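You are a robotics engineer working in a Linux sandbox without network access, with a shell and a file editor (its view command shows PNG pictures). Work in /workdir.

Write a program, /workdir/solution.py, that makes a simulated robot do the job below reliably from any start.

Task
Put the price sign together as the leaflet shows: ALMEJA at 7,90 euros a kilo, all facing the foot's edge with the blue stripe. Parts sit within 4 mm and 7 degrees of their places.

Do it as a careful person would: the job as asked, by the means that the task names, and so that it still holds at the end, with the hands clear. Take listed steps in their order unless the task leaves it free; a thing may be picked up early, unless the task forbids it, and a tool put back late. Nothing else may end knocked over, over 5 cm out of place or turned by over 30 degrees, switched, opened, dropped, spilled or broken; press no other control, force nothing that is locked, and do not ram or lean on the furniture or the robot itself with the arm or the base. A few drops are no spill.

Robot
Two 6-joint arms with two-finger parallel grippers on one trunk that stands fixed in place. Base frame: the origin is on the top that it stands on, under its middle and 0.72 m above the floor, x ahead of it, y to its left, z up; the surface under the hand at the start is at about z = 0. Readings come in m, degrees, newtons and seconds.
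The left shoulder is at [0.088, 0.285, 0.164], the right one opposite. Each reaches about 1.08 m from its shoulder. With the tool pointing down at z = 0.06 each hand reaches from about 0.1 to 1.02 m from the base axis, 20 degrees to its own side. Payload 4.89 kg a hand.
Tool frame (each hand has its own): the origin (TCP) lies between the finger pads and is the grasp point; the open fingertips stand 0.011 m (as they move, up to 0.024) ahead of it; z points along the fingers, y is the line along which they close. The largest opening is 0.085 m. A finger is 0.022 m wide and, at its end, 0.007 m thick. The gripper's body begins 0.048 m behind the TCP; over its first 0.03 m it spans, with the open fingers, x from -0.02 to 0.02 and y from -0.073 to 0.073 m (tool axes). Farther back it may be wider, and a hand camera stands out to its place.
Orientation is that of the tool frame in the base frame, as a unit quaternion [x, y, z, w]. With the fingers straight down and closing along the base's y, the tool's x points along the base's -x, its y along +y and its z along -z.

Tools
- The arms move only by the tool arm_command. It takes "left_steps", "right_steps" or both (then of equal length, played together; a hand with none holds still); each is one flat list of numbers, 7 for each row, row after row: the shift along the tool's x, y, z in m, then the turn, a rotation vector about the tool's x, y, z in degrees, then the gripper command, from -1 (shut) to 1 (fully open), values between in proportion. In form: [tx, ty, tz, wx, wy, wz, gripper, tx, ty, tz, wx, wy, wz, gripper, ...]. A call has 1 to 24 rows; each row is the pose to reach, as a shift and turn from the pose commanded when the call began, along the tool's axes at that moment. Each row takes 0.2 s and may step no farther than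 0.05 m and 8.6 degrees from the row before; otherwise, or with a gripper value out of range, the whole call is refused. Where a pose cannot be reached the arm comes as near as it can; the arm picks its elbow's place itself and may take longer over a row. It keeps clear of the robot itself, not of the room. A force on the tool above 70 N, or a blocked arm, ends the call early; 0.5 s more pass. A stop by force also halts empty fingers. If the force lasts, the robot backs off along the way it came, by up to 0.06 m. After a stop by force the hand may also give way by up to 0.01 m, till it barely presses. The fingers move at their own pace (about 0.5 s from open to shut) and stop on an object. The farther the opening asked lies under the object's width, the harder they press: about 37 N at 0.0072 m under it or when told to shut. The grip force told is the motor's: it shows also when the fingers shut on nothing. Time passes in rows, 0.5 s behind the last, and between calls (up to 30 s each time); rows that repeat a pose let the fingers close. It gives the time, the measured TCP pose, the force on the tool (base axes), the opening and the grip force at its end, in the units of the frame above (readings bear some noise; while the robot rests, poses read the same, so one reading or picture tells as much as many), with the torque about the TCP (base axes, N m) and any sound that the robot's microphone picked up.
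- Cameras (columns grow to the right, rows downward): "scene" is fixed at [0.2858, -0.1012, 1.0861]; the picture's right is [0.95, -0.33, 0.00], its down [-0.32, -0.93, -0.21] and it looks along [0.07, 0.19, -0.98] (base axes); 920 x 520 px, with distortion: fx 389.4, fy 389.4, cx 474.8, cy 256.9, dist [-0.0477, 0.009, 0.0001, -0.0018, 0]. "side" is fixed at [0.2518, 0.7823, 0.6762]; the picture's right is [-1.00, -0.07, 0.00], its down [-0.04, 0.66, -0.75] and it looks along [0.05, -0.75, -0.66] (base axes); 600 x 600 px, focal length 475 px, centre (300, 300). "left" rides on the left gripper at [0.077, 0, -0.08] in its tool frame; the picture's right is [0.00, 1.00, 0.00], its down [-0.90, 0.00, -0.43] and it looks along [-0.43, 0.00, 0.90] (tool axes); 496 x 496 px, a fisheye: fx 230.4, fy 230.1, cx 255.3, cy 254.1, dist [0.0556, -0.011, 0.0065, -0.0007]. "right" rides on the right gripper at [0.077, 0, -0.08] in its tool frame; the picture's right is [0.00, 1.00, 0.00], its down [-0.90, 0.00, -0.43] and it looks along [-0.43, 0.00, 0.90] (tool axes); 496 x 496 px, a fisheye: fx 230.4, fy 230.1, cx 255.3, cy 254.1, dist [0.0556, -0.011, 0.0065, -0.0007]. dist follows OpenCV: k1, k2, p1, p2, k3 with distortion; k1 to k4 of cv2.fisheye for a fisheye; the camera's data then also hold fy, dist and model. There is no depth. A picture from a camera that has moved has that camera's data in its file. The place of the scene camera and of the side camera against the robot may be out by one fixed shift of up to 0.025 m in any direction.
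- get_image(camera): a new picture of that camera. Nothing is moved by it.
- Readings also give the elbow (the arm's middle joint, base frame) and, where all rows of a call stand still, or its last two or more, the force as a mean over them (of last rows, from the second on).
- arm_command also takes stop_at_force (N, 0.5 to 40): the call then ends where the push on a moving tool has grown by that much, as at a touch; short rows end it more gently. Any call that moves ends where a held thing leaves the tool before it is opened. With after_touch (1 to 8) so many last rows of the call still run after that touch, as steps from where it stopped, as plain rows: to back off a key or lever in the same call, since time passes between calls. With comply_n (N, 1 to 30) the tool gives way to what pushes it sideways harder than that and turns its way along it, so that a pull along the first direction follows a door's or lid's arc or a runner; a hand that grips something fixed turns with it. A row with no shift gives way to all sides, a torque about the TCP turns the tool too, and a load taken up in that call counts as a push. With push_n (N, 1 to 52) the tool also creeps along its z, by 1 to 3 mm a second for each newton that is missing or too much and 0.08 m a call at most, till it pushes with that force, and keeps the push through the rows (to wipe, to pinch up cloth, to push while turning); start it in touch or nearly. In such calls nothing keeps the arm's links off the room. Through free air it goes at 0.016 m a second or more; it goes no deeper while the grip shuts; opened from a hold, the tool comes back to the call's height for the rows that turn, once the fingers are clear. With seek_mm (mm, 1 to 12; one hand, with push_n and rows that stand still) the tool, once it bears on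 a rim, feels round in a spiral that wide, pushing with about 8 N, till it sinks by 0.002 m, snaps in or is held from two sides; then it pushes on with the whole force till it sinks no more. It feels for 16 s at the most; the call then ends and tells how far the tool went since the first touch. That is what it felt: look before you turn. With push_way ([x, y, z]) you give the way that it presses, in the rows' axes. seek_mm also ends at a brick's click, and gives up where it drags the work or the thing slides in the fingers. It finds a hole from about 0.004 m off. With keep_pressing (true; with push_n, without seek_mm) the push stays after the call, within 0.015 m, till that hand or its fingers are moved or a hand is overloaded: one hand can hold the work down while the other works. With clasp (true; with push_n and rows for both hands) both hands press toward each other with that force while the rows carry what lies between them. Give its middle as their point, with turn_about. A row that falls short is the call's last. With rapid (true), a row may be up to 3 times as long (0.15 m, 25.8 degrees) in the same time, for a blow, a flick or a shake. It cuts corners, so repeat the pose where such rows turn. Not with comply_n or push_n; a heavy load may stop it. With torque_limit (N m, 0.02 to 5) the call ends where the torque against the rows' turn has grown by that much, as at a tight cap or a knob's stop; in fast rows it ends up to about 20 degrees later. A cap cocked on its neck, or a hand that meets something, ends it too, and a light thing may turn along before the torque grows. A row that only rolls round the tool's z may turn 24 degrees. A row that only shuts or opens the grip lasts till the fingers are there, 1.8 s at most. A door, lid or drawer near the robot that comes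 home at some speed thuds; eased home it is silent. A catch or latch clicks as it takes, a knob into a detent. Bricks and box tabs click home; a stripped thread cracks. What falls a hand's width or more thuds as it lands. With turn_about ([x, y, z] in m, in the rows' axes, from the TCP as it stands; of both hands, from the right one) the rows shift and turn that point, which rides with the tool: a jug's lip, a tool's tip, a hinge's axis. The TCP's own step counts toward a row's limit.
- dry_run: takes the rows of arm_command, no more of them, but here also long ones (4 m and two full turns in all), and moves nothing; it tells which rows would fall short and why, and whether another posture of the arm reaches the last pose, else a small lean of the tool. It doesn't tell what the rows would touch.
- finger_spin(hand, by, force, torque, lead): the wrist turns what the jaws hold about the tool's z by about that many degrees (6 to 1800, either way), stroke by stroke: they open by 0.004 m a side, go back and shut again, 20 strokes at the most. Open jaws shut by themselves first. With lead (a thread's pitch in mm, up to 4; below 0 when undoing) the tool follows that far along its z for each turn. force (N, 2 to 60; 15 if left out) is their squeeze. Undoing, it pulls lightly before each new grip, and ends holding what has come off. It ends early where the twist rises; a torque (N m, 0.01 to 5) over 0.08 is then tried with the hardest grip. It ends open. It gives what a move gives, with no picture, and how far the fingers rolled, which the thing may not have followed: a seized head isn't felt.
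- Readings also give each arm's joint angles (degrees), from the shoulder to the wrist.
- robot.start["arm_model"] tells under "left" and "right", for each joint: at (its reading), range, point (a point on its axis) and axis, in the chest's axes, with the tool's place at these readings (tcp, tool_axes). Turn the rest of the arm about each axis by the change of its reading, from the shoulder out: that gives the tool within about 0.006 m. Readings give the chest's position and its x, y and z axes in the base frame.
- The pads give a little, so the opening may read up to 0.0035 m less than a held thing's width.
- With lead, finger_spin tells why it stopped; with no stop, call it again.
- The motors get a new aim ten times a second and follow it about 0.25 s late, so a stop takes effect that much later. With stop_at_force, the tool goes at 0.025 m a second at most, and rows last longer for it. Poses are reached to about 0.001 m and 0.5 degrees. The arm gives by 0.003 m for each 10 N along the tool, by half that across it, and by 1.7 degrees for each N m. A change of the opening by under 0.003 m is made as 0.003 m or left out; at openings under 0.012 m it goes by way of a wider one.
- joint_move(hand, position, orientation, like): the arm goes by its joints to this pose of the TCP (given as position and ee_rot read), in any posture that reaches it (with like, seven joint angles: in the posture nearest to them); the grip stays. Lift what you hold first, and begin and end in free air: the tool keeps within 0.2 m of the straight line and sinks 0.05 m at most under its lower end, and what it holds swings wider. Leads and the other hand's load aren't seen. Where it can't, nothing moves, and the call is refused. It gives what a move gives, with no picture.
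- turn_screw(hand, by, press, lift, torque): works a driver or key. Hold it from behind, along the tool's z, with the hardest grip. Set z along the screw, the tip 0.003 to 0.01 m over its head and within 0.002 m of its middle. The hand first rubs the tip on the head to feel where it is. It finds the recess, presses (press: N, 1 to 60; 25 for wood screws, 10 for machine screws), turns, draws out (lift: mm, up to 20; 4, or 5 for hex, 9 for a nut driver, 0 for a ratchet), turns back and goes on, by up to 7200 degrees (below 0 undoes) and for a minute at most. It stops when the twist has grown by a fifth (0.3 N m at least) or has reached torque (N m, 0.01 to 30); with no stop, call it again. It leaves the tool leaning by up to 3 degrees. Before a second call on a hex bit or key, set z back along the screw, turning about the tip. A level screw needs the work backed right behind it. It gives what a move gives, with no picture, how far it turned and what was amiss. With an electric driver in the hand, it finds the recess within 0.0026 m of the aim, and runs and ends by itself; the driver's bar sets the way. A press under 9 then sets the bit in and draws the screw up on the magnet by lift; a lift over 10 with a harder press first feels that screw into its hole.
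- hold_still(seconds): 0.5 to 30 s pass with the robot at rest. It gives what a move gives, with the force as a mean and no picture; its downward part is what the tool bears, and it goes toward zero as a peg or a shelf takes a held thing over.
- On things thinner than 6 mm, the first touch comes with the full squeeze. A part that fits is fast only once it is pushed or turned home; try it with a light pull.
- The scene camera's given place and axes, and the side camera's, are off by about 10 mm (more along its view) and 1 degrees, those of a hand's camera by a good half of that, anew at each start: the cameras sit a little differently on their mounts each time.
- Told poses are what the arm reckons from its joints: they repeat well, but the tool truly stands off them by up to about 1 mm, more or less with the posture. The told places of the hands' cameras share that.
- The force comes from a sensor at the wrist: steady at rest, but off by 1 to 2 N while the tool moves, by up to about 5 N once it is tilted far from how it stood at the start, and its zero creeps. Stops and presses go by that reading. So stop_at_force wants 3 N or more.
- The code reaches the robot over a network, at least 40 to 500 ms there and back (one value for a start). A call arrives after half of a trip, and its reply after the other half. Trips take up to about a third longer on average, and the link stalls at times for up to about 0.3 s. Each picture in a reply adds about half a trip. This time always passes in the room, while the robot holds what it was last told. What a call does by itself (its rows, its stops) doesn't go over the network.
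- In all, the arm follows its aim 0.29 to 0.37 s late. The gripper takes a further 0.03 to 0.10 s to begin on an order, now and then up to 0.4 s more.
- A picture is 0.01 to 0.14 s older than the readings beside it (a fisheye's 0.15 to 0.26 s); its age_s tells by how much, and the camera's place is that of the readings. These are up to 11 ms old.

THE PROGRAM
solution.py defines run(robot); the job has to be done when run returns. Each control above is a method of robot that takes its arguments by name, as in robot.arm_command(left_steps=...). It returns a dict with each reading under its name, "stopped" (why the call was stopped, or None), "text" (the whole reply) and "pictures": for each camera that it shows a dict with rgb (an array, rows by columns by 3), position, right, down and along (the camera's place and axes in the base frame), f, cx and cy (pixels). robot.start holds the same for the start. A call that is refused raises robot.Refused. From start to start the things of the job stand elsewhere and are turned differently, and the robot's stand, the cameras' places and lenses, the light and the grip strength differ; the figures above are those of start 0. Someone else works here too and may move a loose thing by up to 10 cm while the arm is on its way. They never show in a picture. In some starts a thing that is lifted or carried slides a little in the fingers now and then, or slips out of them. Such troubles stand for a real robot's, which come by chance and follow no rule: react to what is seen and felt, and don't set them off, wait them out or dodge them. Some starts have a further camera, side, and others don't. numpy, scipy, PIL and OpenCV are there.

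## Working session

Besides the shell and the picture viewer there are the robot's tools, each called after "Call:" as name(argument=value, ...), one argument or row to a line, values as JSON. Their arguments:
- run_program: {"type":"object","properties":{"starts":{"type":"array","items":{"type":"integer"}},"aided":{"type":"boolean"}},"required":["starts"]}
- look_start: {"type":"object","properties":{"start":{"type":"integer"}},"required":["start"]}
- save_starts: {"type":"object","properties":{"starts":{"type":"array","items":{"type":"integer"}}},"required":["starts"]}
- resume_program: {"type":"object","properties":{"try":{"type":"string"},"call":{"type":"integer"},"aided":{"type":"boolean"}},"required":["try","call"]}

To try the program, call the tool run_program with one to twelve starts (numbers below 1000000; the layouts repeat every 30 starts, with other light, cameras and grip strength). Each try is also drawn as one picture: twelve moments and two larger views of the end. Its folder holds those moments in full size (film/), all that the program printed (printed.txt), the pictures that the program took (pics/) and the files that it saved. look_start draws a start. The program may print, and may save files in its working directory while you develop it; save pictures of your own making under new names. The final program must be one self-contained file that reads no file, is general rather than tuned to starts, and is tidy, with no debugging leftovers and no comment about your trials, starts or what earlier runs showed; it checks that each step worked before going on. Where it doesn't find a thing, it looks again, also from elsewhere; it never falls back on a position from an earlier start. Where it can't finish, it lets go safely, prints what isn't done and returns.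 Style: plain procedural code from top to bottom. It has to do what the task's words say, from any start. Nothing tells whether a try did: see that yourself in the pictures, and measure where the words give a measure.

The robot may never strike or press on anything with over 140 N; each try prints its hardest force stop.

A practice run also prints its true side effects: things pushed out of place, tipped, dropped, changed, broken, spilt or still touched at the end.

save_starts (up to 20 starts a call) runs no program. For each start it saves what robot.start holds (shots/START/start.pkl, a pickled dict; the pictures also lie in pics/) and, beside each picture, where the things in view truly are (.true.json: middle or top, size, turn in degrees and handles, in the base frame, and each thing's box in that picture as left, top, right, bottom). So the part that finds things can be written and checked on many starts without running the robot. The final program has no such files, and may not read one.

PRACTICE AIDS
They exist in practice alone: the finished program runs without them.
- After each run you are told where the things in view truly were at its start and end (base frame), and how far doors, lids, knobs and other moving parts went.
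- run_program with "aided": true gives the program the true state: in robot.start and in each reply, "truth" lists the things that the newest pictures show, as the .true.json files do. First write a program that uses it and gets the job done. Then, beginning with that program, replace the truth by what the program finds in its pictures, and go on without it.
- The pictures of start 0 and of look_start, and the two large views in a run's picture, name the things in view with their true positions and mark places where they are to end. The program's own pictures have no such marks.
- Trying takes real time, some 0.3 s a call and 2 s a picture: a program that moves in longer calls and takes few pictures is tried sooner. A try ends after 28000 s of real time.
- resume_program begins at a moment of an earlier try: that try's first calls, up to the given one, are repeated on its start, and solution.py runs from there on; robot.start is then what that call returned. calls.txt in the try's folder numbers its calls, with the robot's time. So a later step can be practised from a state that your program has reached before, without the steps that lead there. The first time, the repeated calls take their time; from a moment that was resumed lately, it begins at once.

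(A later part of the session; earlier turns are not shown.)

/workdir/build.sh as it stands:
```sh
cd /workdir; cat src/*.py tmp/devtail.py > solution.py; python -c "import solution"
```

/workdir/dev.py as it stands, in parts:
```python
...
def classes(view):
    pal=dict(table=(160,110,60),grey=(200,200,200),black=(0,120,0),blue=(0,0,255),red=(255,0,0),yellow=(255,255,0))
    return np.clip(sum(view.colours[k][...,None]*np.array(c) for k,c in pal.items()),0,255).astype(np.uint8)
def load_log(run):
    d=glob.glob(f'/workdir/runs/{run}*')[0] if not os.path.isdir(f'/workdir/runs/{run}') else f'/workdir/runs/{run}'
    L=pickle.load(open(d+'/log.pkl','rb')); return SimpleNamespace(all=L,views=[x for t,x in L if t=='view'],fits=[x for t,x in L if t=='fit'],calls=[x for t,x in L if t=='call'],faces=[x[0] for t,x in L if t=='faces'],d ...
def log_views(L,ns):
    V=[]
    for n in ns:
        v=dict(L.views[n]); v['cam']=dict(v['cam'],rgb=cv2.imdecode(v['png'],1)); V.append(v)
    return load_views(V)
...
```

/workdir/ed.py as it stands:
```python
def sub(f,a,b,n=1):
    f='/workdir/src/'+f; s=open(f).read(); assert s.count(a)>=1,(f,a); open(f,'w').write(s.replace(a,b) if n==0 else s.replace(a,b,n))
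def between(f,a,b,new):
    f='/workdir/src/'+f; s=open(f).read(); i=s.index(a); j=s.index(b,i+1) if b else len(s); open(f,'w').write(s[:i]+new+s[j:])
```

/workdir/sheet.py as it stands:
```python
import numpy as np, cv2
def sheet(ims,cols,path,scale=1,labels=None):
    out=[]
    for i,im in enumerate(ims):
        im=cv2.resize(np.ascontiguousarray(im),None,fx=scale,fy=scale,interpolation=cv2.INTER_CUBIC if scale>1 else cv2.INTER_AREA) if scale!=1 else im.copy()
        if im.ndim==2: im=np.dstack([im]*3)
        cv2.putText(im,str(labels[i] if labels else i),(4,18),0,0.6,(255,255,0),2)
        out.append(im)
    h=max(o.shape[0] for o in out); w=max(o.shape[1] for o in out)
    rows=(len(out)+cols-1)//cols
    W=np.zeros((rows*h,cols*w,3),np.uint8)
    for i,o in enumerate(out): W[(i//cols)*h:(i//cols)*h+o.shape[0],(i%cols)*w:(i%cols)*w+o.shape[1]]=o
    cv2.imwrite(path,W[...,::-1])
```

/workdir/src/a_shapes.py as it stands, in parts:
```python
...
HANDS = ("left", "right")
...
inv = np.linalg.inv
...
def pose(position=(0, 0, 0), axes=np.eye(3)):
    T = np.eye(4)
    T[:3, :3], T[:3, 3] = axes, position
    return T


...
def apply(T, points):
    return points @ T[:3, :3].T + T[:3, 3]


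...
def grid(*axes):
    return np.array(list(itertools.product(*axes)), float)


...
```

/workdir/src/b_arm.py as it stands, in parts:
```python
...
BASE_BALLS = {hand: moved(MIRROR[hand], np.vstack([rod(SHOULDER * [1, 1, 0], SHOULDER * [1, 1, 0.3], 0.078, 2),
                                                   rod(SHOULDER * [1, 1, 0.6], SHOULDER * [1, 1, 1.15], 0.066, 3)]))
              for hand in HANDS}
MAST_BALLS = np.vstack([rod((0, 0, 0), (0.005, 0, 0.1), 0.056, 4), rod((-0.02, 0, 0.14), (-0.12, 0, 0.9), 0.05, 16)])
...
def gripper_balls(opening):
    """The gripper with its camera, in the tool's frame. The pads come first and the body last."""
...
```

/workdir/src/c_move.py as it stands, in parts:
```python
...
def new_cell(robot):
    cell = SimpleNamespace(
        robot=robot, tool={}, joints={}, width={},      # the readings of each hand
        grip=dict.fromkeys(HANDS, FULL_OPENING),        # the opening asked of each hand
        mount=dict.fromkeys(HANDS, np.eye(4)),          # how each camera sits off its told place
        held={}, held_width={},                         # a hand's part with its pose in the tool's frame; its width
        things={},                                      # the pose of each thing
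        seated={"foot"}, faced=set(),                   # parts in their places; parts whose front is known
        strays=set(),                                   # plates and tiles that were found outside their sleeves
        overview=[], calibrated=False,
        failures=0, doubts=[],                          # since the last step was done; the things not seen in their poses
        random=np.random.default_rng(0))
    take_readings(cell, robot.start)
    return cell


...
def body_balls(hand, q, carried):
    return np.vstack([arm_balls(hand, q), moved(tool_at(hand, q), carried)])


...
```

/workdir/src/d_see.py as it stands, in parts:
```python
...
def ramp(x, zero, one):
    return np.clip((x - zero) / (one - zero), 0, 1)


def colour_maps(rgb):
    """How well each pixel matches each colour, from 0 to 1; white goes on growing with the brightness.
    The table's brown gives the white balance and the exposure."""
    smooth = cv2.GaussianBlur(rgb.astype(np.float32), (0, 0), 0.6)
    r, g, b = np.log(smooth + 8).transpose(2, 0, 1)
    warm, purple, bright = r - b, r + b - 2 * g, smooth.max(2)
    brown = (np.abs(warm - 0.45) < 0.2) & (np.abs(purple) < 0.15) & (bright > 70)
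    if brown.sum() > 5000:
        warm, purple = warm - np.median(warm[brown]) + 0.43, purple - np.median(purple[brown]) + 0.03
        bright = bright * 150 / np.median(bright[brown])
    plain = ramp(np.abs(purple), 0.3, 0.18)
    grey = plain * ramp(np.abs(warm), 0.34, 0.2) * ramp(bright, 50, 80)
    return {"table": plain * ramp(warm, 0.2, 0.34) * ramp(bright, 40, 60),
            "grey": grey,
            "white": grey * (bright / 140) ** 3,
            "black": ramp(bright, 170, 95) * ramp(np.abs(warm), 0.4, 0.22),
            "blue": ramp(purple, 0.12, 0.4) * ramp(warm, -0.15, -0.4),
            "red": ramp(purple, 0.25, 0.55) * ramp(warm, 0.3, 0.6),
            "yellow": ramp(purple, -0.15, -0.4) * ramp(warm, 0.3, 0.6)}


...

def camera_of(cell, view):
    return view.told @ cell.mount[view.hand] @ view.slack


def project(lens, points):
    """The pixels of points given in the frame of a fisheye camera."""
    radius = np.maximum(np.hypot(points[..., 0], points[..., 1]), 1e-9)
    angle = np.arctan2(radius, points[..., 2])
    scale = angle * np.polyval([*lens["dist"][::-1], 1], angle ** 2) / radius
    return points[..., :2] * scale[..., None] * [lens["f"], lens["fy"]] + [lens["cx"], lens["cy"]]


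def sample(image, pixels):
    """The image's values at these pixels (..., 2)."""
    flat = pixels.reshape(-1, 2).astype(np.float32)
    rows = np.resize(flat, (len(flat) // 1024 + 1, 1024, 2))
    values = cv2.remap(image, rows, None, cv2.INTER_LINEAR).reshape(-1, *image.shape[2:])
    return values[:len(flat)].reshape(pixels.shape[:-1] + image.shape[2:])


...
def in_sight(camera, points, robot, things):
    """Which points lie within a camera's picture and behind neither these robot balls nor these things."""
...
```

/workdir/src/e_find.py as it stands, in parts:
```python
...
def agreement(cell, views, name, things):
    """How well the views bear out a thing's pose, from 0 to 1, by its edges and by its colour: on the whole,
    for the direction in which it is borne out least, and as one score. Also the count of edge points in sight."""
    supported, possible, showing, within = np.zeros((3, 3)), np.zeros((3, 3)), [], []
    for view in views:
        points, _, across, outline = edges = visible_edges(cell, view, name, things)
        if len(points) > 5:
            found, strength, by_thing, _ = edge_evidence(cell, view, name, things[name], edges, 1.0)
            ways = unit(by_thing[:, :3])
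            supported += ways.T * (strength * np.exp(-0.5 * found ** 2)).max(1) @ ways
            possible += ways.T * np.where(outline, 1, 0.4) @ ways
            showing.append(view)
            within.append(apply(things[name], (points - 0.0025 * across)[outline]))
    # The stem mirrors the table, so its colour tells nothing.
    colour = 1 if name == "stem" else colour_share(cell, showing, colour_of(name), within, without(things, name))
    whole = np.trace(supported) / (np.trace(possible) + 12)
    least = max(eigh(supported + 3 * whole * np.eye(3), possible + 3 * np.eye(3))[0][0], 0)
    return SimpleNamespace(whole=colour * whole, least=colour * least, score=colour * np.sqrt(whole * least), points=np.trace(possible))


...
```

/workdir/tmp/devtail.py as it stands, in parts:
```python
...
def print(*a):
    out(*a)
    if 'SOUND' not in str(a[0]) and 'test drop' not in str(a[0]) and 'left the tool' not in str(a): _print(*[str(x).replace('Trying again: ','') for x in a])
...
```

Call:
run_program(
  starts=[18,21,22,23,24,26],
  aided=true,
)

```text
start 18: the program ran to its end; ended at 1425 s after 464 calls; force stops 0; side effects: none; picture: runs/017_start18/film.png
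truly, at the start (base frame, m): sign foot middle [0.28, 0.035, 0.02], turned 158.0 degrees; sign stem middle [0.298, -0.089, 0.006], turned -87.0 degrees; tile holder middle [0.174, -0.297, 0.043], turned -93.0 degrees; clam name plate middle [0.423, -0.237, 0.033], turned -93.0 degrees; seven tile middle [0.346, 0.222, 0.044], turned -98.0 degrees; nine tile middle [0.43, 0.21, 0.044], turned -98.0 degrees; zero tile middle [0.272, 0.308, 0.044], turned -98.0 degrees; kilo tile middle [0.356, 0.296, 0.044], turned -98.0 degrees; leaflet middle [0.619, 0.13, 0.133], turned -93.0 degrees; mussel name plate middle [0.339, -0.233, 0.033], turned -93.0 degrees; two tile middle [0.441, 0.283, 0.044], turned -98.0 degrees; plate block middle [0.329, -0.232, 0.02], turned -93.0 degrees; tile block middle [0.351, 0.259, 0.011], turned -98.0 degrees
truly, at the end (base frame, m): sign foot middle [0.28, 0.035, 0.02], turned 158.0 degrees; sign stem middle [0.277, 0.028, 0.065], turned 158.0 degrees; tile holder middle [0.279, 0.035, 0.136], turned 157.0 degrees; clam name plate middle [0.286, 0.05, 0.146], turned 157.0 degrees; seven tile middle [0.335, -0.007, 0.199], turned 157.0 degrees; nine tile middle [0.293, 0.011, 0.199], turned 158.0 degrees; zero tile middle [0.252, 0.028, 0.199], turned 158.0 degrees; kilo tile middle [0.211, 0.045, 0.199], turned 158.0 degrees; two tile middle [0.439, 0.284, 0.044], turned -98.0 degrees; mussel name plate middle [0.339, -0.233, 0.033], turned -93.0 degrees; tile block middle [0.35, 0.259, 0.011], turned -98.0 degrees; leaflet middle [0.619, 0.13, 0.133], turned -93.0 degrees; plate block middle [0.329, -0.232, 0.02], turned -93.0 degrees; four tile middle [0.26, 0.235, 0.044], turned -98.0 degrees
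the stem is not where it should be.
the stem is not to be seen.
the foot has been moved.
the 9 tile is not where it should be.
The sign is put together.
cpu 202 pics 142 calls 464

start 21: the program ran to its end; ended at 1207 s after 454 calls; force stops 0; side effects: none; picture: runs/017_start21/film.png
truly, at the start (base frame, m): sign foot middle [0.43, 0.046, 0.02], turned -108.0 degrees; sign stem middle [0.204, -0.069, 0.006], turned -78.0 degrees; tile holder middle [0.235, -0.271, 0.053], turned 120.0 degrees; clam name plate middle [0.434, -0.262, 0.033], turned -102.0 degrees; seven tile middle [0.323, 0.238, 0.044], turned -112.0 degrees; nine tile middle [0.402, 0.206, 0.044], turned -112.0 degrees; zero tile middle [0.272, 0.338, 0.044], turned -112.0 degrees; kilo tile middle [0.351, 0.307, 0.044], turned -112.0 degrees; leaflet middle [0.631, 0.012, 0.133], turned -89.0 degrees; mussel name plate middle [0.351, -0.244, 0.033], turned -102.0 degrees; plate block middle [0.341, -0.242, 0.02], turned -102.0 degrees; two tile middle [0.43, 0.275, 0.044], turned -112.0 degrees
truly, at the end (base frame, m): sign foot middle [0.43, 0.046, 0.02], turned -108.0 degrees; sign stem middle [0.437, 0.044, 0.065], turned -108.0 degrees; tile holder middle [0.431, 0.046, 0.136], turned -108.0 degrees; clam name plate middle [0.414, 0.052, 0.146], turned -108.0 degrees; seven tile middle [0.467, 0.105, 0.199], turned -108.0 degrees; nine tile middle [0.453, 0.062, 0.199], turned -108.0 degrees; zero tile middle [0.44, 0.019, 0.199], turned -108.0 degrees; kilo tile middle [0.426, -0.024, 0.199], turned -108.0 degrees; two tile middle [0.429, 0.276, 0.044], turned -112.0 degrees; mussel name plate middle [0.35, -0.244, 0.033], turned -102.0 degrees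; tile block middle [0.336, 0.273, 0.011], turned -112.0 degrees; plate block middle [0.34, -0.242, 0.02], turned -102.0 degrees; four tile middle [0.243, 0.27, 0.044], turned -112.0 degrees
the stem is not where it should be.
the 0 tile does not sit well.
the 0 tile does not sit well.
the 0 tile is not where it should be.
the 0 tile does not sit well.
the 0 tile is not where it should be.
the 0 tile is not where it should be.
The sign is put together.
cpu 162 pics 152 calls 454

start 22: the program crashed; ended at 772 s after 278 calls; force stops 0; side effects: none; picture: runs/017_start22/film.png
truly, at the start (base frame, m): sign foot middle [0.284, -0.007, 0.02], turned 58.0 degrees; sign stem middle [0.255, -0.139, 0.006], turned -90.0 degrees; tile holder middle [0.156, -0.163, 0.031], turned 65.0 degrees; clam name plate middle [0.37, -0.316, 0.033], turned -102.0 degrees; seven tile middle [0.315, 0.178, 0.044], turned -90.0 degrees; nine tile middle [0.4, 0.178, 0.044], turned -90.0 degrees; zero tile middle [0.229, 0.251, 0.044], turned -90.0 degrees; kilo tile middle [0.314, 0.252, 0.044], turned -90.0 degrees; leaflet middle [0.554, 0.131, 0.133], turned -92.0 degrees; two tile middle [0.399, 0.252, 0.044], turned -90.0 degrees; tile block middle [0.315, 0.215, 0.011], turned -90.0 degrees; four tile middle [0.23, 0.177, 0.044], turned -90.0 degrees; mussel name plate middle [0.287, -0.299, 0.033], turned -102.0 degrees; plate block middle [0.277, -0.297, 0.02], turned -102.0 degrees
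truly, at the end (base frame, m): sign foot middle [0.284, -0.007, 0.02], turned 58.0 degrees; sign stem middle [0.278, -0.003, 0.065], turned 58.0 degrees; tile holder middle [0.284, -0.007, 0.136], turned 58.0 degrees; clam name plate middle [0.298, -0.016, 0.146], turned 58.0 degrees; seven tile middle [0.234, -0.056, 0.199], turned 58.0 degrees; nine tile middle [0.258, -0.017, 0.199], turned 58.0 degrees; zero tile middle [0.228, 0.215, 0.039], turned -90.0 degrees; kilo tile middle [0.314, 0.251, 0.044], turned -90.0 degrees; tile block middle [0.314, 0.214, 0.011], turned -90.0 degrees; four tile middle [0.246, 0.111, 0.003], turned 176.0 degrees; two tile middle [0.399, 0.252, 0.044], turned -90.0 degrees; leaflet middle [0.554, 0.131, 0.133], turned -92.0 degrees
the foot has been moved.
the 7 tile slipped out of the left hand.
the 0 tile slipped out of the left hand.
Traceback (most recent call last):
  File "solution.py", line 1766, in run
    try: _run(Proxy(robot))
         ~~~~^^^^^^^^^^^^^^
  File "solution.py", line 1705, in run
    done = build_sign(cell)
  File "solution.py", line 1681, in build_sign
    assemble(cell, missing[0])
    ~~~~~~~~^^^^^^^^^^^^^^^^^^
  File "solution.py", line 1636, in assemble
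    if cell.held or not sits_well(cell, name):
                        ~~~~~~~~~^^^^^^^^^^^^
  File "solution.py", line 1248, in sits_well
    return close_to(place_of(cell, name) @ middle, cell.things[name] @ middle, 0.004, 5.5)
                                                   ~~~~~~~~~~~^^^^^^
KeyError: '0 tile'

During handling of the above exception, another exception occurred:

Traceback (most recent call last):
  File "solution.py", line 1767, in run
    except Exception: print(*PEND); print(traceback.format_exc()[-500:])
                      ~~~~~^^^^^^^
  File "solution.py", line 1719, in print
    if 'SOUND' not in str(a[0]) and 'test drop' not in str(a[0]) and 'left the tool' not in str(a): _print(*[str(x).replace('Trying again: ','') for x in a])
                          ~^^^
IndexError: tuple index out of range

start 23: the program ran to its end; ended at 859 s after 305 calls; force stops 0; side effects: none; picture: runs/017_start23/film.png
truly, at the start (base frame, m): sign foot middle [0.227, -0.043, 0.02], turned 5.0 degrees; sign stem middle [0.258, -0.149, 0.006], turned -100.0 degrees; tile holder middle [0.191, -0.225, 0.02], turned -5.0 degrees; clam name plate middle [0.406, -0.315, 0.033], turned -86.0 degrees; seven tile middle [0.29, 0.103, 0.044], turned -79.0 degrees; nine tile middle [0.373, 0.119, 0.044], turned -79.0 degrees; zero tile middle [0.192, 0.16, 0.044], turned -79.0 degrees; kilo tile middle [0.276, 0.176, 0.044], turned -79.0 degrees; leaflet middle [0.557, 0.127, 0.133], turned -88.0 degrees; two tile middle [0.359, 0.192, 0.044], turned -79.0 degrees; mussel name plate middle [0.321, -0.322, 0.033], turned -86.0 degrees; plate block middle [0.311, -0.322, 0.02], turned -86.0 degrees
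truly, at the end (base frame, m): sign foot middle [0.227, -0.043, 0.02], turned 5.0 degrees; sign stem middle [0.227, -0.036, 0.065], turned 5.0 degrees; tile holder middle [0.228, -0.043, 0.136], turned 5.0 degrees; clam name plate middle [0.229, -0.06, 0.146], turned 5.0 degrees; seven tile middle [0.159, -0.031, 0.199], turned 5.0 degrees; nine tile middle [0.204, -0.027, 0.199], turned 5.0 degrees; zero tile middle [0.249, -0.024, 0.199], turned 5.0 degrees; kilo tile middle [0.293, -0.02, 0.199], turned 5.0 degrees; mussel name plate middle [0.32, -0.322, 0.033], turned -86.0 degrees; plate block middle [0.31, -0.322, 0.02], turned -86.0 degrees; leaflet middle [0.557, 0.127, 0.133], turned -88.0 degrees; two tile middle [0.359, 0.191, 0.044], turned -79.0 degrees
the foot has been moved.
the foot has been moved.
The sign is put together.
cpu 111 pics 95 calls 305

start 24: the program ran to its end; ended at 896 s after 331 calls; force stops 0; side effects: none; picture: runs/017_start24/film.png
truly, at the start (base frame, m): sign foot middle [0.265, -0.009, 0.02], turned 63.0 degrees; sign stem middle [0.263, -0.157, 0.006], turned -93.0 degrees; tile holder middle [0.447, -0.094, 0.043], turned -85.0 degrees; clam name plate middle [0.424, -0.321, 0.033], turned -96.0 degrees; seven tile middle [0.328, 0.177, 0.044], turned -103.0 degrees; nine tile middle [0.411, 0.158, 0.044], turned -103.0 degrees; zero tile middle [0.261, 0.268, 0.044], turned -103.0 degrees; kilo tile middle [0.344, 0.249, 0.044], turned -103.0 degrees; leaflet middle [0.621, -0.001, 0.133], turned -89.0 degrees; two tile middle [0.427, 0.231, 0.044], turned -103.0 degrees; tile block middle [0.336, 0.213, 0.011], turned -103.0 degrees; four tile middle [0.245, 0.196, 0.044], turned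 -103.0 degrees; mussel name plate middle [0.34, -0.312, 0.033], turned -96.0 degrees; plate block middle [0.33, -0.311, 0.02], turned -96.0 degrees
truly, at the end (base frame, m): sign foot middle [0.265, -0.009, 0.02], turned 63.0 degrees; sign stem middle [0.259, -0.006, 0.065], turned 62.0 degrees; tile holder middle [0.265, -0.009, 0.136], turned 61.0 degrees; clam name plate middle [0.28, -0.017, 0.146], turned 62.0 degrees; seven tile middle [0.218, -0.06, 0.199], turned 62.0 degrees; nine tile middle [0.239, -0.021, 0.199], turned 61.0 degrees; zero tile middle [0.26, 0.018, 0.199], turned 61.0 degrees; kilo tile middle [0.282, 0.058, 0.199], turned 62.0 degrees; two tile middle [0.425, 0.231, 0.044], turned -103.0 degrees; mussel name plate middle [0.34, -0.312, 0.033], turned -96.0 degrees; plate block middle [0.33, -0.311, 0.02], turned -96.0 degrees; tile block middle [0.334, 0.214, 0.011], turned -103.0 degrees
the foot has been moved.
the foot has been moved.
the foot has been moved.
the foot has been moved.
The sign is put together.
cpu 117 pics 108 calls 331

start 26: the program ran to its end; ended at 717 s after 239 calls; force stops 0; side effects: none; picture: runs/017_start26/film.png
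truly, at the start (base frame, m): sign foot middle [0.214, 0.08, 0.02], turned 173.0 degrees; sign stem middle [0.376, -0.049, 0.006], turned -75.0 degrees; tile holder middle [0.547, -0.282, 0.043], turned 84.0 degrees; clam name plate middle [0.484, -0.263, 0.033], turned -86.0 degrees; seven tile middle [0.367, 0.216, 0.044], turned -89.0 degrees; nine tile middle [0.452, 0.217, 0.044], turned -89.0 degrees; zero tile middle [0.281, 0.289, 0.044], turned -89.0 degrees; kilo tile middle [0.366, 0.29, 0.044], turned -89.0 degrees; leaflet middle [0.61, 0.109, 0.133], turned -94.0 degrees; two tile middle [0.451, 0.291, 0.044], turned -89.0 degrees; mussel name plate middle [0.399, -0.269, 0.033], turned -86.0 degrees; plate block middle [0.389, -0.27, 0.02], turned -86.0 degrees; tile block middle [0.366, 0.253, 0.011], turned -89.0 degrees; four tile middle [0.282, 0.215, 0.044], turned -89.0 degrees
truly, at the end (base frame, m): sign foot middle [0.214, 0.08, 0.02], turned 173.0 degrees; sign stem middle [0.376, -0.049, 0.006], turned -75.0 degrees; tile holder middle [0.547, -0.282, 0.043], turned 84.0 degrees; clam name plate middle [0.484, -0.263, 0.033], turned -86.0 degrees; seven tile middle [0.367, 0.216, 0.044], turned -89.0 degrees; nine tile middle [0.452, 0.217, 0.044], turned -89.0 degrees; zero tile middle [0.281, 0.289, 0.044], turned -89.0 degrees; kilo tile middle [0.366, 0.29, 0.044], turned -89.0 degrees; two tile middle [0.451, 0.291, 0.044], turned -89.0 degrees; mussel name plate middle [0.399, -0.269, 0.033], turned -86.0 degrees; plate block middle [0.389, -0.27, 0.02], turned -86.0 degrees; tile block middle [0.366, 0.253, 0.011], turned -89.0 degrees; four tile middle [0.282, 0.215, 0.044], turned -89.0 degrees; leaflet middle [0.61, 0.109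, 0.133], turned -94.0 degrees
the foot is not to be seen.
the plate block is not to be seen.
the plate block is not to be seen.
the plate block is not to be seen.
the foot is not to be seen.
the plate block is not to be seen.
the plate block is not to be seen.
the plate block is not to be seen.
the tile block is not to be seen.
the plate block is not to be seen.
the plate block is not to be seen.
the plate block is not to be seen.
Not done: stem, holder, ALMEJA plate, 7 tile, 9 tile, 0 tile, kg tile.
cpu 102 pics 96 calls 239
```

```bash
cd /workdir && cut -c1-300 runs/017_start26/notes.txt | head -12; echo; grep -v "SOUND\| aim \| high \| low \| held " runs/017_start22/notes.txt 2>/dev/null | cut -c1-260 | tail -22; ls runs/017_start22
```

```text
#20 TROUBLE foot:0.00 foot:0.00
Trying again: the foot is not to be seen.
#38 TROUBLE foot:0.58
Trying again: the plate block is not to be seen.
#58 TROUBLE foot:0.61
Trying again: the plate block is not to be seen.
#78 TROUBLE foot:0.59
Trying again: the plate block is not to be seen.
#97 TROUBLE foot:0.00 foot:0.00
Trying again: the foot is not to be seen.
#118 TROUBLE foot:0.59
Trying again: the plate block is not to be seen.

calls.txt
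film
film.png
pics
printed.txt
solution.py
```

```bash
cd /workdir && for s in 18 21 23 24; do echo == $s; grep -A1 "TROUBLE" runs/017_start$s/notes.txt | grep -v "^--" | cut -c1-330; done
```

```text
== 18
#75 TROUBLE foot:0.42/0.39 stem:0.26/0.19
Trying again: the stem is not where it should be.
#143 TROUBLE foot:0.50 leaflet:0.72 holder:0.69 ALMEJA plate:0.74 stem:0.09 stem:0.22 stem:0.09 stem:0.22 stem:0.23 stem:0.29
Trying again: the stem is not to be seen.
#328 TROUBLE 9 tile:0.45/0.38 ~tile block:0.49/0.39 ~foot:0.07/0.07
Trying again: the foot has been moved.
#349 TROUBLE foot:0.52 leaflet:0.70 ALMEJA plate:0.71 9 tile:0.43/0.20
Trying again: the 9 tile is not where it should be.
== 21
#62 TROUBLE stem:0.26/0.19
Trying again: the stem is not where it should be.
#287 TROUBLE
Trying again: the 0 tile does not sit well.
#337 TROUBLE
Trying again: the 0 tile does not sit well.
#358 TROUBLE foot:0.65 leaflet:0.56 ALMEJA plate:0.70 0 tile:0.36/0.18
Trying again: the 0 tile is not where it should be.
#380 TROUBLE
Trying again: the 0 tile does not sit well.
#401 TROUBLE foot:0.65 leaflet:0.57 ALMEJA plate:0.70 0 tile:0.33/0.15
Trying again: the 0 tile is not where it should be.
#423 TROUBLE foot:0.66 leaflet:0.55 ALMEJA plate:0.70 0 tile:0.07/0.07
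Trying again: the 0 tile is not where it should be.
== 23
#79 TROUBLE holder:0.80/0.83 ~foot:0.00/0.00
Trying again: the foot has been moved.
#100 TROUBLE foot:0.68 leaflet:0.72 holder:0.72 ALMEJA plate:0.83 holder:0.77/0.81 ~foot:0.00/0.00
Trying again: the foot has been moved.
== 24
#132 TROUBLE 7 tile:0.44/0.42 ~foot:0.08/0.06
Trying again: the foot has been moved.
#155 TROUBLE foot:0.52 leaflet:0.59 ALMEJA plate:0.72 7 tile:0.41/0.40 ~foot:0.10/0.08
Trying again: the foot has been moved.
#178 TROUBLE foot:0.57 leaflet:0.71 ALMEJA plate:0.71 7 tile:0.45/0.45 ~foot:0.11/0.09
Trying again: the foot has been moved.
#280 TROUBLE kg tile:0.68/0.69 ~foot:0.05/0.04
Trying again: the foot has been moved.
```

```bash
cd /workdir && export OMP_NUM_THREADS=1 && sed -i "s/    if 'SOUND' not in str(a\[0\]) and 'test drop' not in str(a\[0\])/    if a and 'SOUND' not in str(a[0]) and 'test drop' not in str(a[0])/" tmp/devtail.py && cat > t2.py <<'E'
from dev import *
L=load_log('017_start26'); cell,views=log_views(L,range(8))
ims=[views[i].lens['rgb'] for i in (0,1,3,5)]+[classes(views[i]) for i in (0,1,3,5)]
sheet(ims,4,'tmp/s.png',0.65,None)
E
python t2.py
```

```text
(no output)
```

View /workdir/tmp/s.png

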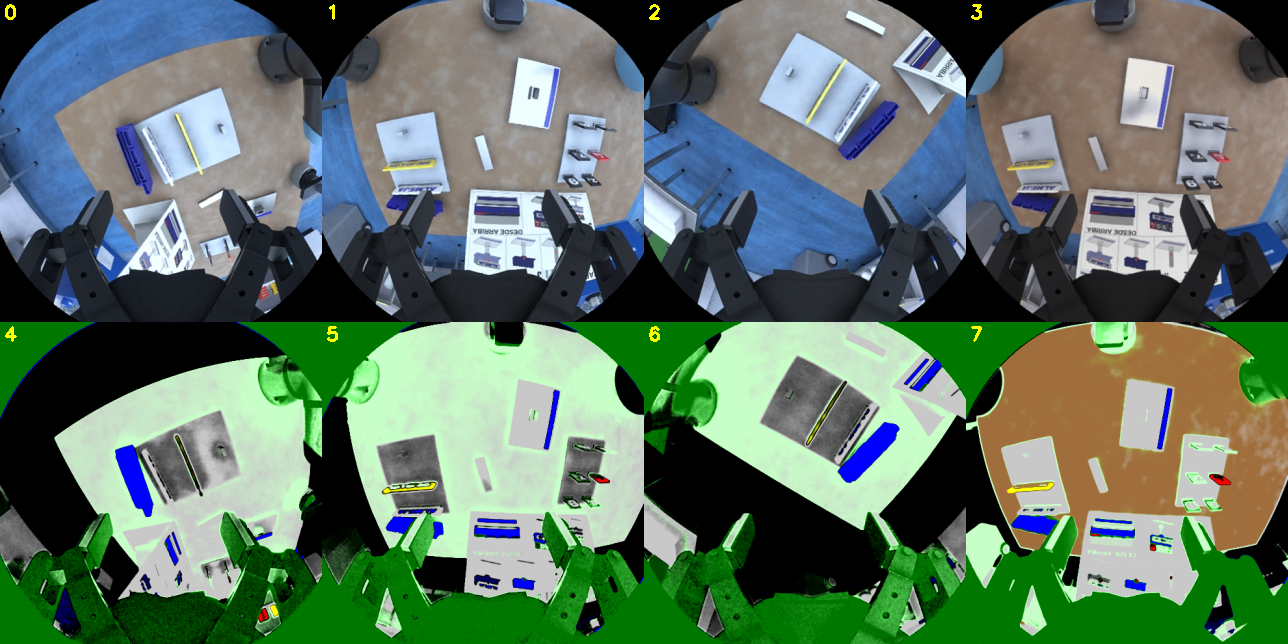

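```bash
cd /workdir && export OMP_NUM_THREADS=1 && cat > s45.py <<'E'
# colour of the table by geometry, per start and camera
from dev import *
def chroma(rgb):
    smooth=cv2.GaussianBlur(rgb.astype(np.float32),(0,0),0.6); r,g,b=np.log(smooth+8).transpose(2,0,1)
    return np.dstack([r-b,r+b-2*g,smooth.max(2)])
def table_of(pic,robot):
    cam=pose(pic['position'],np.c_[pic['right'],pic['down'],pic['along']])
    P=grid(np.arange(0.1,0.6,0.01),np.arange(-0.45,0.45,0.01),[0]); P=P[in_sight(cam,P,robot,{})]
    c=sample(chroma(pic['rgb']),project(pic,apply(inv(cam),P))); c=c[(abs(c[:,1])<0.25)&(c[:,2]>50)]
    w=np.percentile(c[:,0],75); t=c[abs(c[:,0]-w)<0.1]; return np.median(t,0),len(t)/len(P)
if __name__=='__main__':
  for s in range(30):
    st=pickle.load(open(f'shots/{s}/start.pkl','rb')); cell=new_cell(SimpleNamespace(start=st))
    robot=np.vstack([body_balls(h,cell.joints[h],gripper_balls(0.085)) for h in HANDS])
    print(s,*['%s %s %.2f'%(h[0],t.round(2),f) for h in HANDS for t,f in [table_of(st['pictures'][h],robot)]],end=' | ' if s%2==0 else '\n')
  for run in ('017_start26','017_start23','017_start18'):
    L=load_log(run); cell,views=log_views(L,range(0,min(len(L.views),60),2))
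    for h in HANDS: print(run,h,[tuple(table_of(v.lens,v.robot)[0].round(2).tolist()) for v in views if v.hand==h][:12])
E
python s45.py
```

```text
0 l [ 5.4000e-01 -1.0000e-02  1.2479e+02] 0.42 r [  0.49  -0.   126.5 ] 0.52 | 1 l [ 3.8000e-01 -1.0000e-02  1.3624e+02] 0.81 r [ 3.5000e-01 -1.0000e-02  1.3576e+02] 0.66
2 l [3.6000e-01 4.0000e-02 1.5249e+02] 0.62 r [3.3000e-01 3.0000e-02 1.6384e+02] 0.51 | 3 l [3.4000e-01 4.0000e-02 1.4978e+02] 0.61 r [3.2000e-01 4.0000e-02 1.3301e+02] 0.68
4 l [4.9000e-01 5.0000e-02 1.4218e+02] 0.62 r [4.9000e-01 7.0000e-02 1.3271e+02] 0.56 | 5 l [3.4000e-01 3.0000e-02 1.6121e+02] 0.56 r [4.3000e-01 5.0000e-02 1.6384e+02] 0.44
6 l [3.20e-01 5.00e-02 1.79e+02] 0.52 r [3.1000e-01 8.0000e-02 1.3535e+02] 0.57 | 7 l [3.7000e-01 7.0000e-02 1.1451e+02] 0.55 r [4.2000e-01 4.0000e-02 1.2809e+02] 0.52
8 l [3.5000e-01 4.0000e-02 1.4333e+02] 0.60 r [4.1000e-01 6.0000e-02 1.3899e+02] 0.52 | 9 l [4.5000e-01 3.0000e-02 1.1574e+02] 0.59 r [4.6000e-01 2.0000e-02 1.1997e+02] 0.72
10 l [3.8000e-01 5.0000e-02 1.4873e+02] 0.63 r [3.2000e-01 3.0000e-02 1.2206e+02] 0.41 | 11 l [ 5.200e-01 -2.000e-02  1.456e+02] 0.61 r [ 4.8000e-01 -1.0000e-02  1.3283e+02] 0.50
12 l [  0.43   0.   120.31] 0.56 r [4.2000e-01 1.0000e-02 1.2637e+02] 0.53 | 13 l [3.9000e-01 8.0000e-02 1.3757e+02] 0.62 r [3.9000e-01 7.0000e-02 1.3424e+02] 0.48
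14 l [4.000e-01 3.000e-02 1.881e+02] 0.70 r [4.4000e-01 3.0000e-02 1.7578e+02] 0.51 | 15 l [4.6000e-01 3.0000e-02 1.5729e+02] 0.58 r [4.2000e-01 4.0000e-02 1.4589e+02] 0.61
16 l [3.0000e-01 3.0000e-02 1.3037e+02] 0.54 r [4.0000e-01 3.0000e-02 1.6024e+02] 0.52 | 17 l [4.3000e-01 6.0000e-02 1.4889e+02] 0.57 r [4.0000e-01 5.0000e-02 1.3937e+02] 0.56
18 l [4.0000e-01 7.0000e-02 1.2346e+02] 0.52 r [3.300e-01 3.000e-02 1.154e+02] 0.60 | 19 l [4.5000e-01 4.0000e-02 1.4045e+02] 0.69 r [4.6000e-01 5.0000e-02 1.3135e+02] 0.60
20 l [3.7000e-01 1.0000e-02 1.0271e+02] 0.54 r [3.7000e-01 1.0000e-02 1.1288e+02] 0.58 | 21 l [  0.41   0.   150.6 ] 0.71 r [  0.36  -0.   149.63] 0.54
22 l [2.9000e-01 2.0000e-02 1.3277e+02] 0.36 r [  0.34   0.   109.78] 0.53 | 23 l [ 3.9000e-01 -5.0000e-02  1.3868e+02] 0.29 r [ 4.4000e-01 -1.0000e-02  1.2697e+02] 0.47
24 l [5.0000e-01 3.0000e-02 1.2705e+02] 0.60 r [4.7000e-01 3.0000e-02 1.1546e+02] 0.56 | 25 l [  0.33   0.   117.  ] 0.60 r [3.6000e-01 3.0000e-02 1.4171e+02] 0.50
26 l [2.4000e-01 4.0000e-02 1.4255e+02] 0.57 r [9.0000e-02 1.0000e-02 1.2099e+02] 0.45 | 27 l [ 3.3000e-01 -2.0000e-02  1.1566e+02] 0.63 r [3.5000e-01 2.0000e-02 1.0946e+02] 0.59
28 l [4.1000e-01 1.0000e-02 1.1499e+02] 0.65 r [4.2000e-01 5.0000e-02 1.1681e+02] 0.51 | 29 l [5.0000e-01 6.0000e-02 1.3661e+02] 0.53 r [4.5000e-01 5.0000e-02 1.2739e+02] 0.48
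017_start26 left [(0.28999999165534973, 0.029999999329447746, 142.91000366210938), (0.25999999046325684, 0.03999999910593033, 129.25999450683594), (0.28999999165534973, 0.029999999329447746, 137.32000732421875), (0.25999999046325684, 0.03999999910593033, 117.73999786376953), (0.28999999165534973, 0.029999999329447746, 145.83999633789062), (0.25999999046325684, 0.03999999910593033, 142.7899932861328), (0.28999999165534973, 0.029999999329447746, 142.11000061035156), (0.25, 0.029999999329447746, 146.27999877929688), (0.28999999165534973, 0.029999999329447746, 147.6999969482422), (0.25999999046325684, 0.03999999910593033, 146.80999755859375), (0.28999999165534973, 0.029999999329447746, 150.4199981689453), (0.25999999046325684, 0.03999999910593033, 127.73999786376953)]
017_start26 right [(0.05000000074505806, 0.009999999776482582, 155.47999572753906), (0.12999999523162842, 0.009999999776482582, 118.7699966430664), (0.05000000074505806, 0.009999999776482582, 144.55999755859375), (0.12999999523162842, 0.009999999776482582, 130.24000549316406), (0.03999999910593033, 0.009999999776482582, 138.16000366210938), (0.11999999731779099, 0.0, 126.0199966430664), (0.05000000074505806, 0.009999999776482582, 138.4199981689453), (0.11999999731779099, 0.009999999776482582, 121.27999877929688), (0.05000000074505806, 0.009999999776482582, 127.27999877929688), (0.12999999523162842, 0.009999999776482582, 114.48999786376953), (0.03999999910593033, 0.009999999776482582, 147.52000427246094), (0.10999999940395355, 0.0, 131.94000244140625)]
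017_start23 left [(0.44999998807907104, -0.05000000074505806, 115.66999816894531), (0.4099999964237213, -0.05000000074505806, 138.94000244140625), (0.44999998807907104, -0.03999999910593033, 124.38999938964844), (0.44999998807907104, -0.05000000074505806, 110.20999908447266), (0.4300000071525574, -0.05000000074505806, 120.76000213623047), (0.4300000071525574, -0.05000000074505806, 127.45999908447266), (0.44999998807907104, -0.05000000074505806, 121.48999786376953), (0.4000000059604645, -0.05000000074505806, 146.24000549316406), (0.4399999976158142, -0.03999999910593033, 120.62999725341797), (0.46000000834465027, -0.05000000074505806, 131.22000122070312), (0.46000000834465027, -0.05000000074505806, 117.91999816894531), (0.44999998807907104, -0.05000000074505806, 125.66000366210938)]
017_start23 right [(0.4099999964237213, -0.009999999776482582, 145.67999267578125), (0.46000000834465027, -0.019999999552965164, 136.1300048828125), (0.44999998807907104, -0.009999999776482582, 125.7699966430664), (0.46000000834465027, -0.019999999552965164, 118.62999725341797), (0.3400000035762787, -0.019999999552965164, 145.0500030517578), (0.28999999165534973, -0.009999999776482582, 144.99000549316406), (0.30000001192092896, -0.009999999776482582, 140.94000244140625), (0.46000000834465027, -0.009999999776482582, 131.57000732421875), (0.4399999976158142, -0.019999999552965164, 141.07000732421875), (0.44999998807907104, -0.009999999776482582, 116.0999984741211), (0.41999998688697815, -0.009999999776482582, 133.5399932861328), (0.4699999988079071, -0.019999999552965164, 117.08999633789062)]
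017_start18 left [(0.41999998688697815, 0.05999999865889549, 128.7899932861328), (0.38999998569488525, 0.07000000029802322, 126.87999725341797), (0.4099999964237213, 0.07000000029802322, 130.91000366210938), (0.4000000059604645, 0.07000000029802322, 128.3699951171875), (0.4099999964237213, 0.07000000029802322, 134.64999389648438), (0.4000000059604645, 0.07000000029802322, 140.52000427246094), (0.4099999964237213, 0.07000000029802322, 128.5399932861328), (0.4000000059604645, 0.07000000029802322, 136.16000366210938), (0.41999998688697815, 0.07000000029802322, 116.52999877929688), (0.4000000059604645, 0.07000000029802322, 133.85000610351562), (0.4000000059604645, 0.07000000029802322, 146.11000061035156), (0.4000000059604645, 0.07000000029802322, 127.45999908447266)]
017_start18 right [(0.3199999928474426, 0.029999999329447746, 122.30000305175781), (0.36000001430511475, 0.029999999329447746, 128.75999450683594), (0.3400000035762787, 0.029999999329447746, 117.81999969482422), (0.3400000035762787, 0.029999999329447746, 114.7699966430664), (0.30000001192092896, 0.03999999910593033, 126.91999816894531), (0.3199999928474426, 0.03999999910593033, 117.19000244140625), (0.3199999928474426, 0.03999999910593033, 124.33000183105469), (0.33000001311302185, 0.029999999329447746, 124.98999786376953), (0.36000001430511475, 0.029999999329447746, 120.80000305175781), (0.36000001430511475, 0.029999999329447746, 125.68000030517578), (0.3499999940395355, 0.029999999329447746, 118.41999816894531), (0.3499999940395355, 0.029999999329447746, 127.18000030517578)]
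```

```bash
cd /workdir && export OMP_NUM_THREADS=1 && cat > t3.py <<'E'
from ed import *
between('d_see.py','def colour_maps(','    plain = ramp(','''TABLE_POINTS = grid(np.arange(0.1, 0.6, 0.01), np.arange(-0.45, 0.45, 0.01), [0])
TABLE_TINT = np.array([0.43, -0.03, 150])


def colour_maps(cell, view):
    """How well each pixel matches each colour, from 0 to 1; white goes on growing with the brightness.
    The table, as the warmest of the plain surfaces, gives the white balance and the exposure."""
    smooth = cv2.GaussianBlur(view.lens["rgb"].astype(np.float32), (0, 0), 0.6)
    r, g, b = np.log(smooth + 8).transpose(2, 0, 1)
    warm, purple, bright = tints = np.array([r - b, r + b - 2 * g, smooth.max(2)])
    points = TABLE_POINTS[in_sight(view.told, TABLE_POINTS, view.robot, cell.things)]
    table = sample(np.dstack(tints), project(view.lens, apply(inv(view.told), points))) if len(points) else np.zeros((0, 3))
    table = table[(np.abs(table[:, 1]) < 0.25) & (table[:, 2] > 50)]
    if len(table) > 100:
        cell.table_tint[view.hand] = np.median(table[np.abs(table[:, 0] - np.percentile(table[:, 0], 75)) < 0.1], axis=0)
    tint = cell.table_tint.get(view.hand, TABLE_TINT).tolist()
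    unclipped = ramp(smooth.min(2), 235, 200)
    warm, purple = warm + (TABLE_TINT[0] - tint[0]) * unclipped, purple + TABLE_TINT[1] - tint[1]
    bright = bright * TABLE_TINT[2] / tint[2]
''')
between('d_see.py','    return SimpleNamespace(\n        hand=hand','def camera_of(','''    view = SimpleNamespace(
        hand=hand, lens=picture, told=pose(picture["position"], axes), slack=np.eye(4),
        image=cv2.GaussianBlur(np.sqrt(255 * picture["rgb"].astype(np.float32)), (0, 0), 0.5),
        robot=np.vstack([*robot, *BASE_BALLS.values(), MAST_BALLS]))
    view.colours = {colour: match.astype(np.float32) for colour, match in colour_maps(cell, view).items()}
    return view


''')
sub('c_move.py','''        held={}, held_width={}, ''','''        table_tint={},                                  # how the table last looked to each camera
        held={}, held_width={}, ''')
sub('e_find.py','''    # The stem mirrors the table, so its colour tells nothing.
    colour = 1 if name == "stem" else''','''    # The stem and the foot mirror what is round them, so their colour tells nothing.
    colour = 1 if name in ("stem", "foot") else''')
E
python t3.py; sh build.sh; cat > t2.py <<'E'
from dev import *
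L=load_log('017_start26'); cell,views=log_views(L,range(8))
print(cell.table_tint)
sheet([classes(views[i]) for i in (0,1,2,5)],4,'tmp/s.png',0.6,None)
E
python t2.py; python - <<'E'
import sys; sys.path.insert(0,'/workdir')
from s45 import *
# old normalisation: mean of purple offset
for run in ('017_start23','017_start18','016_start15'):
    L=load_log(run); cell,views=log_views(L,range(0,40,7))
    for v in views:
        c=chroma(v.lens['rgb']).reshape(-1,3); b=c[(abs(c[:,0]-0.45)<0.2)&(abs(c[:,1])<0.15)&(c[:,2]>70)]
        print(np.median(b,0).round(2).tolist()[0:3:2], table_of(v.lens,v.robot)[0].astype(float).round(2)[0:3:2],end='; ')
    print()
E
```

```text
{'right': array([9.6351460e-02, 5.4718605e-03, 1.3892113e+02], dtype=float32), 'left': array([2.597784e-01, 3.604150e-02, 1.500177e+02], dtype=float32)}
[0.4300000071525574, 149.30999755859375] [  0.41 145.68]; [0.4099999964237213, 136.7899932861328] [  0.43 135.28]; [0.38999998569488525, 132.4600067138672] [  0.34 145.05]; [0.4399999976158142, 119.08000183105469] [  0.45 115.54]; [0.4300000071525574, 119.83000183105469] [  0.43 120.76]; [0.4399999976158142, 133.6300048828125] [  0.45 130.93]; 
[0.3400000035762787, 121.77999877929688] [  0.32 122.3 ]; [0.3799999952316284, 131.13999938964844] [  0.4  128.45]; [0.33000001311302185, 123.97000122070312] [  0.3  126.92]; [0.38999998569488525, 113.5] [  0.41 115.5 ]; [0.4000000059604645, 137.0] [  0.4  140.52]; [0.3799999952316284, 131.24000549316406] [  0.41 125.52]; 
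[0.4099999964237213, 165.72000122070312] [  0.39 171.79]; [0.4399999976158142, 159.8800048828125] [  0.45 157.42]; [0.41999998688697815, 158.8000030517578] [  0.43 160.37]; [0.4300000071525574, 149.97000122070312] [  0.46 150.99]; [0.4699999988079071, 140.1300048828125] [  0.48 133.19]; [0.49000000953674316, 132.67999267578125] [  0.5  137.05]; 
```

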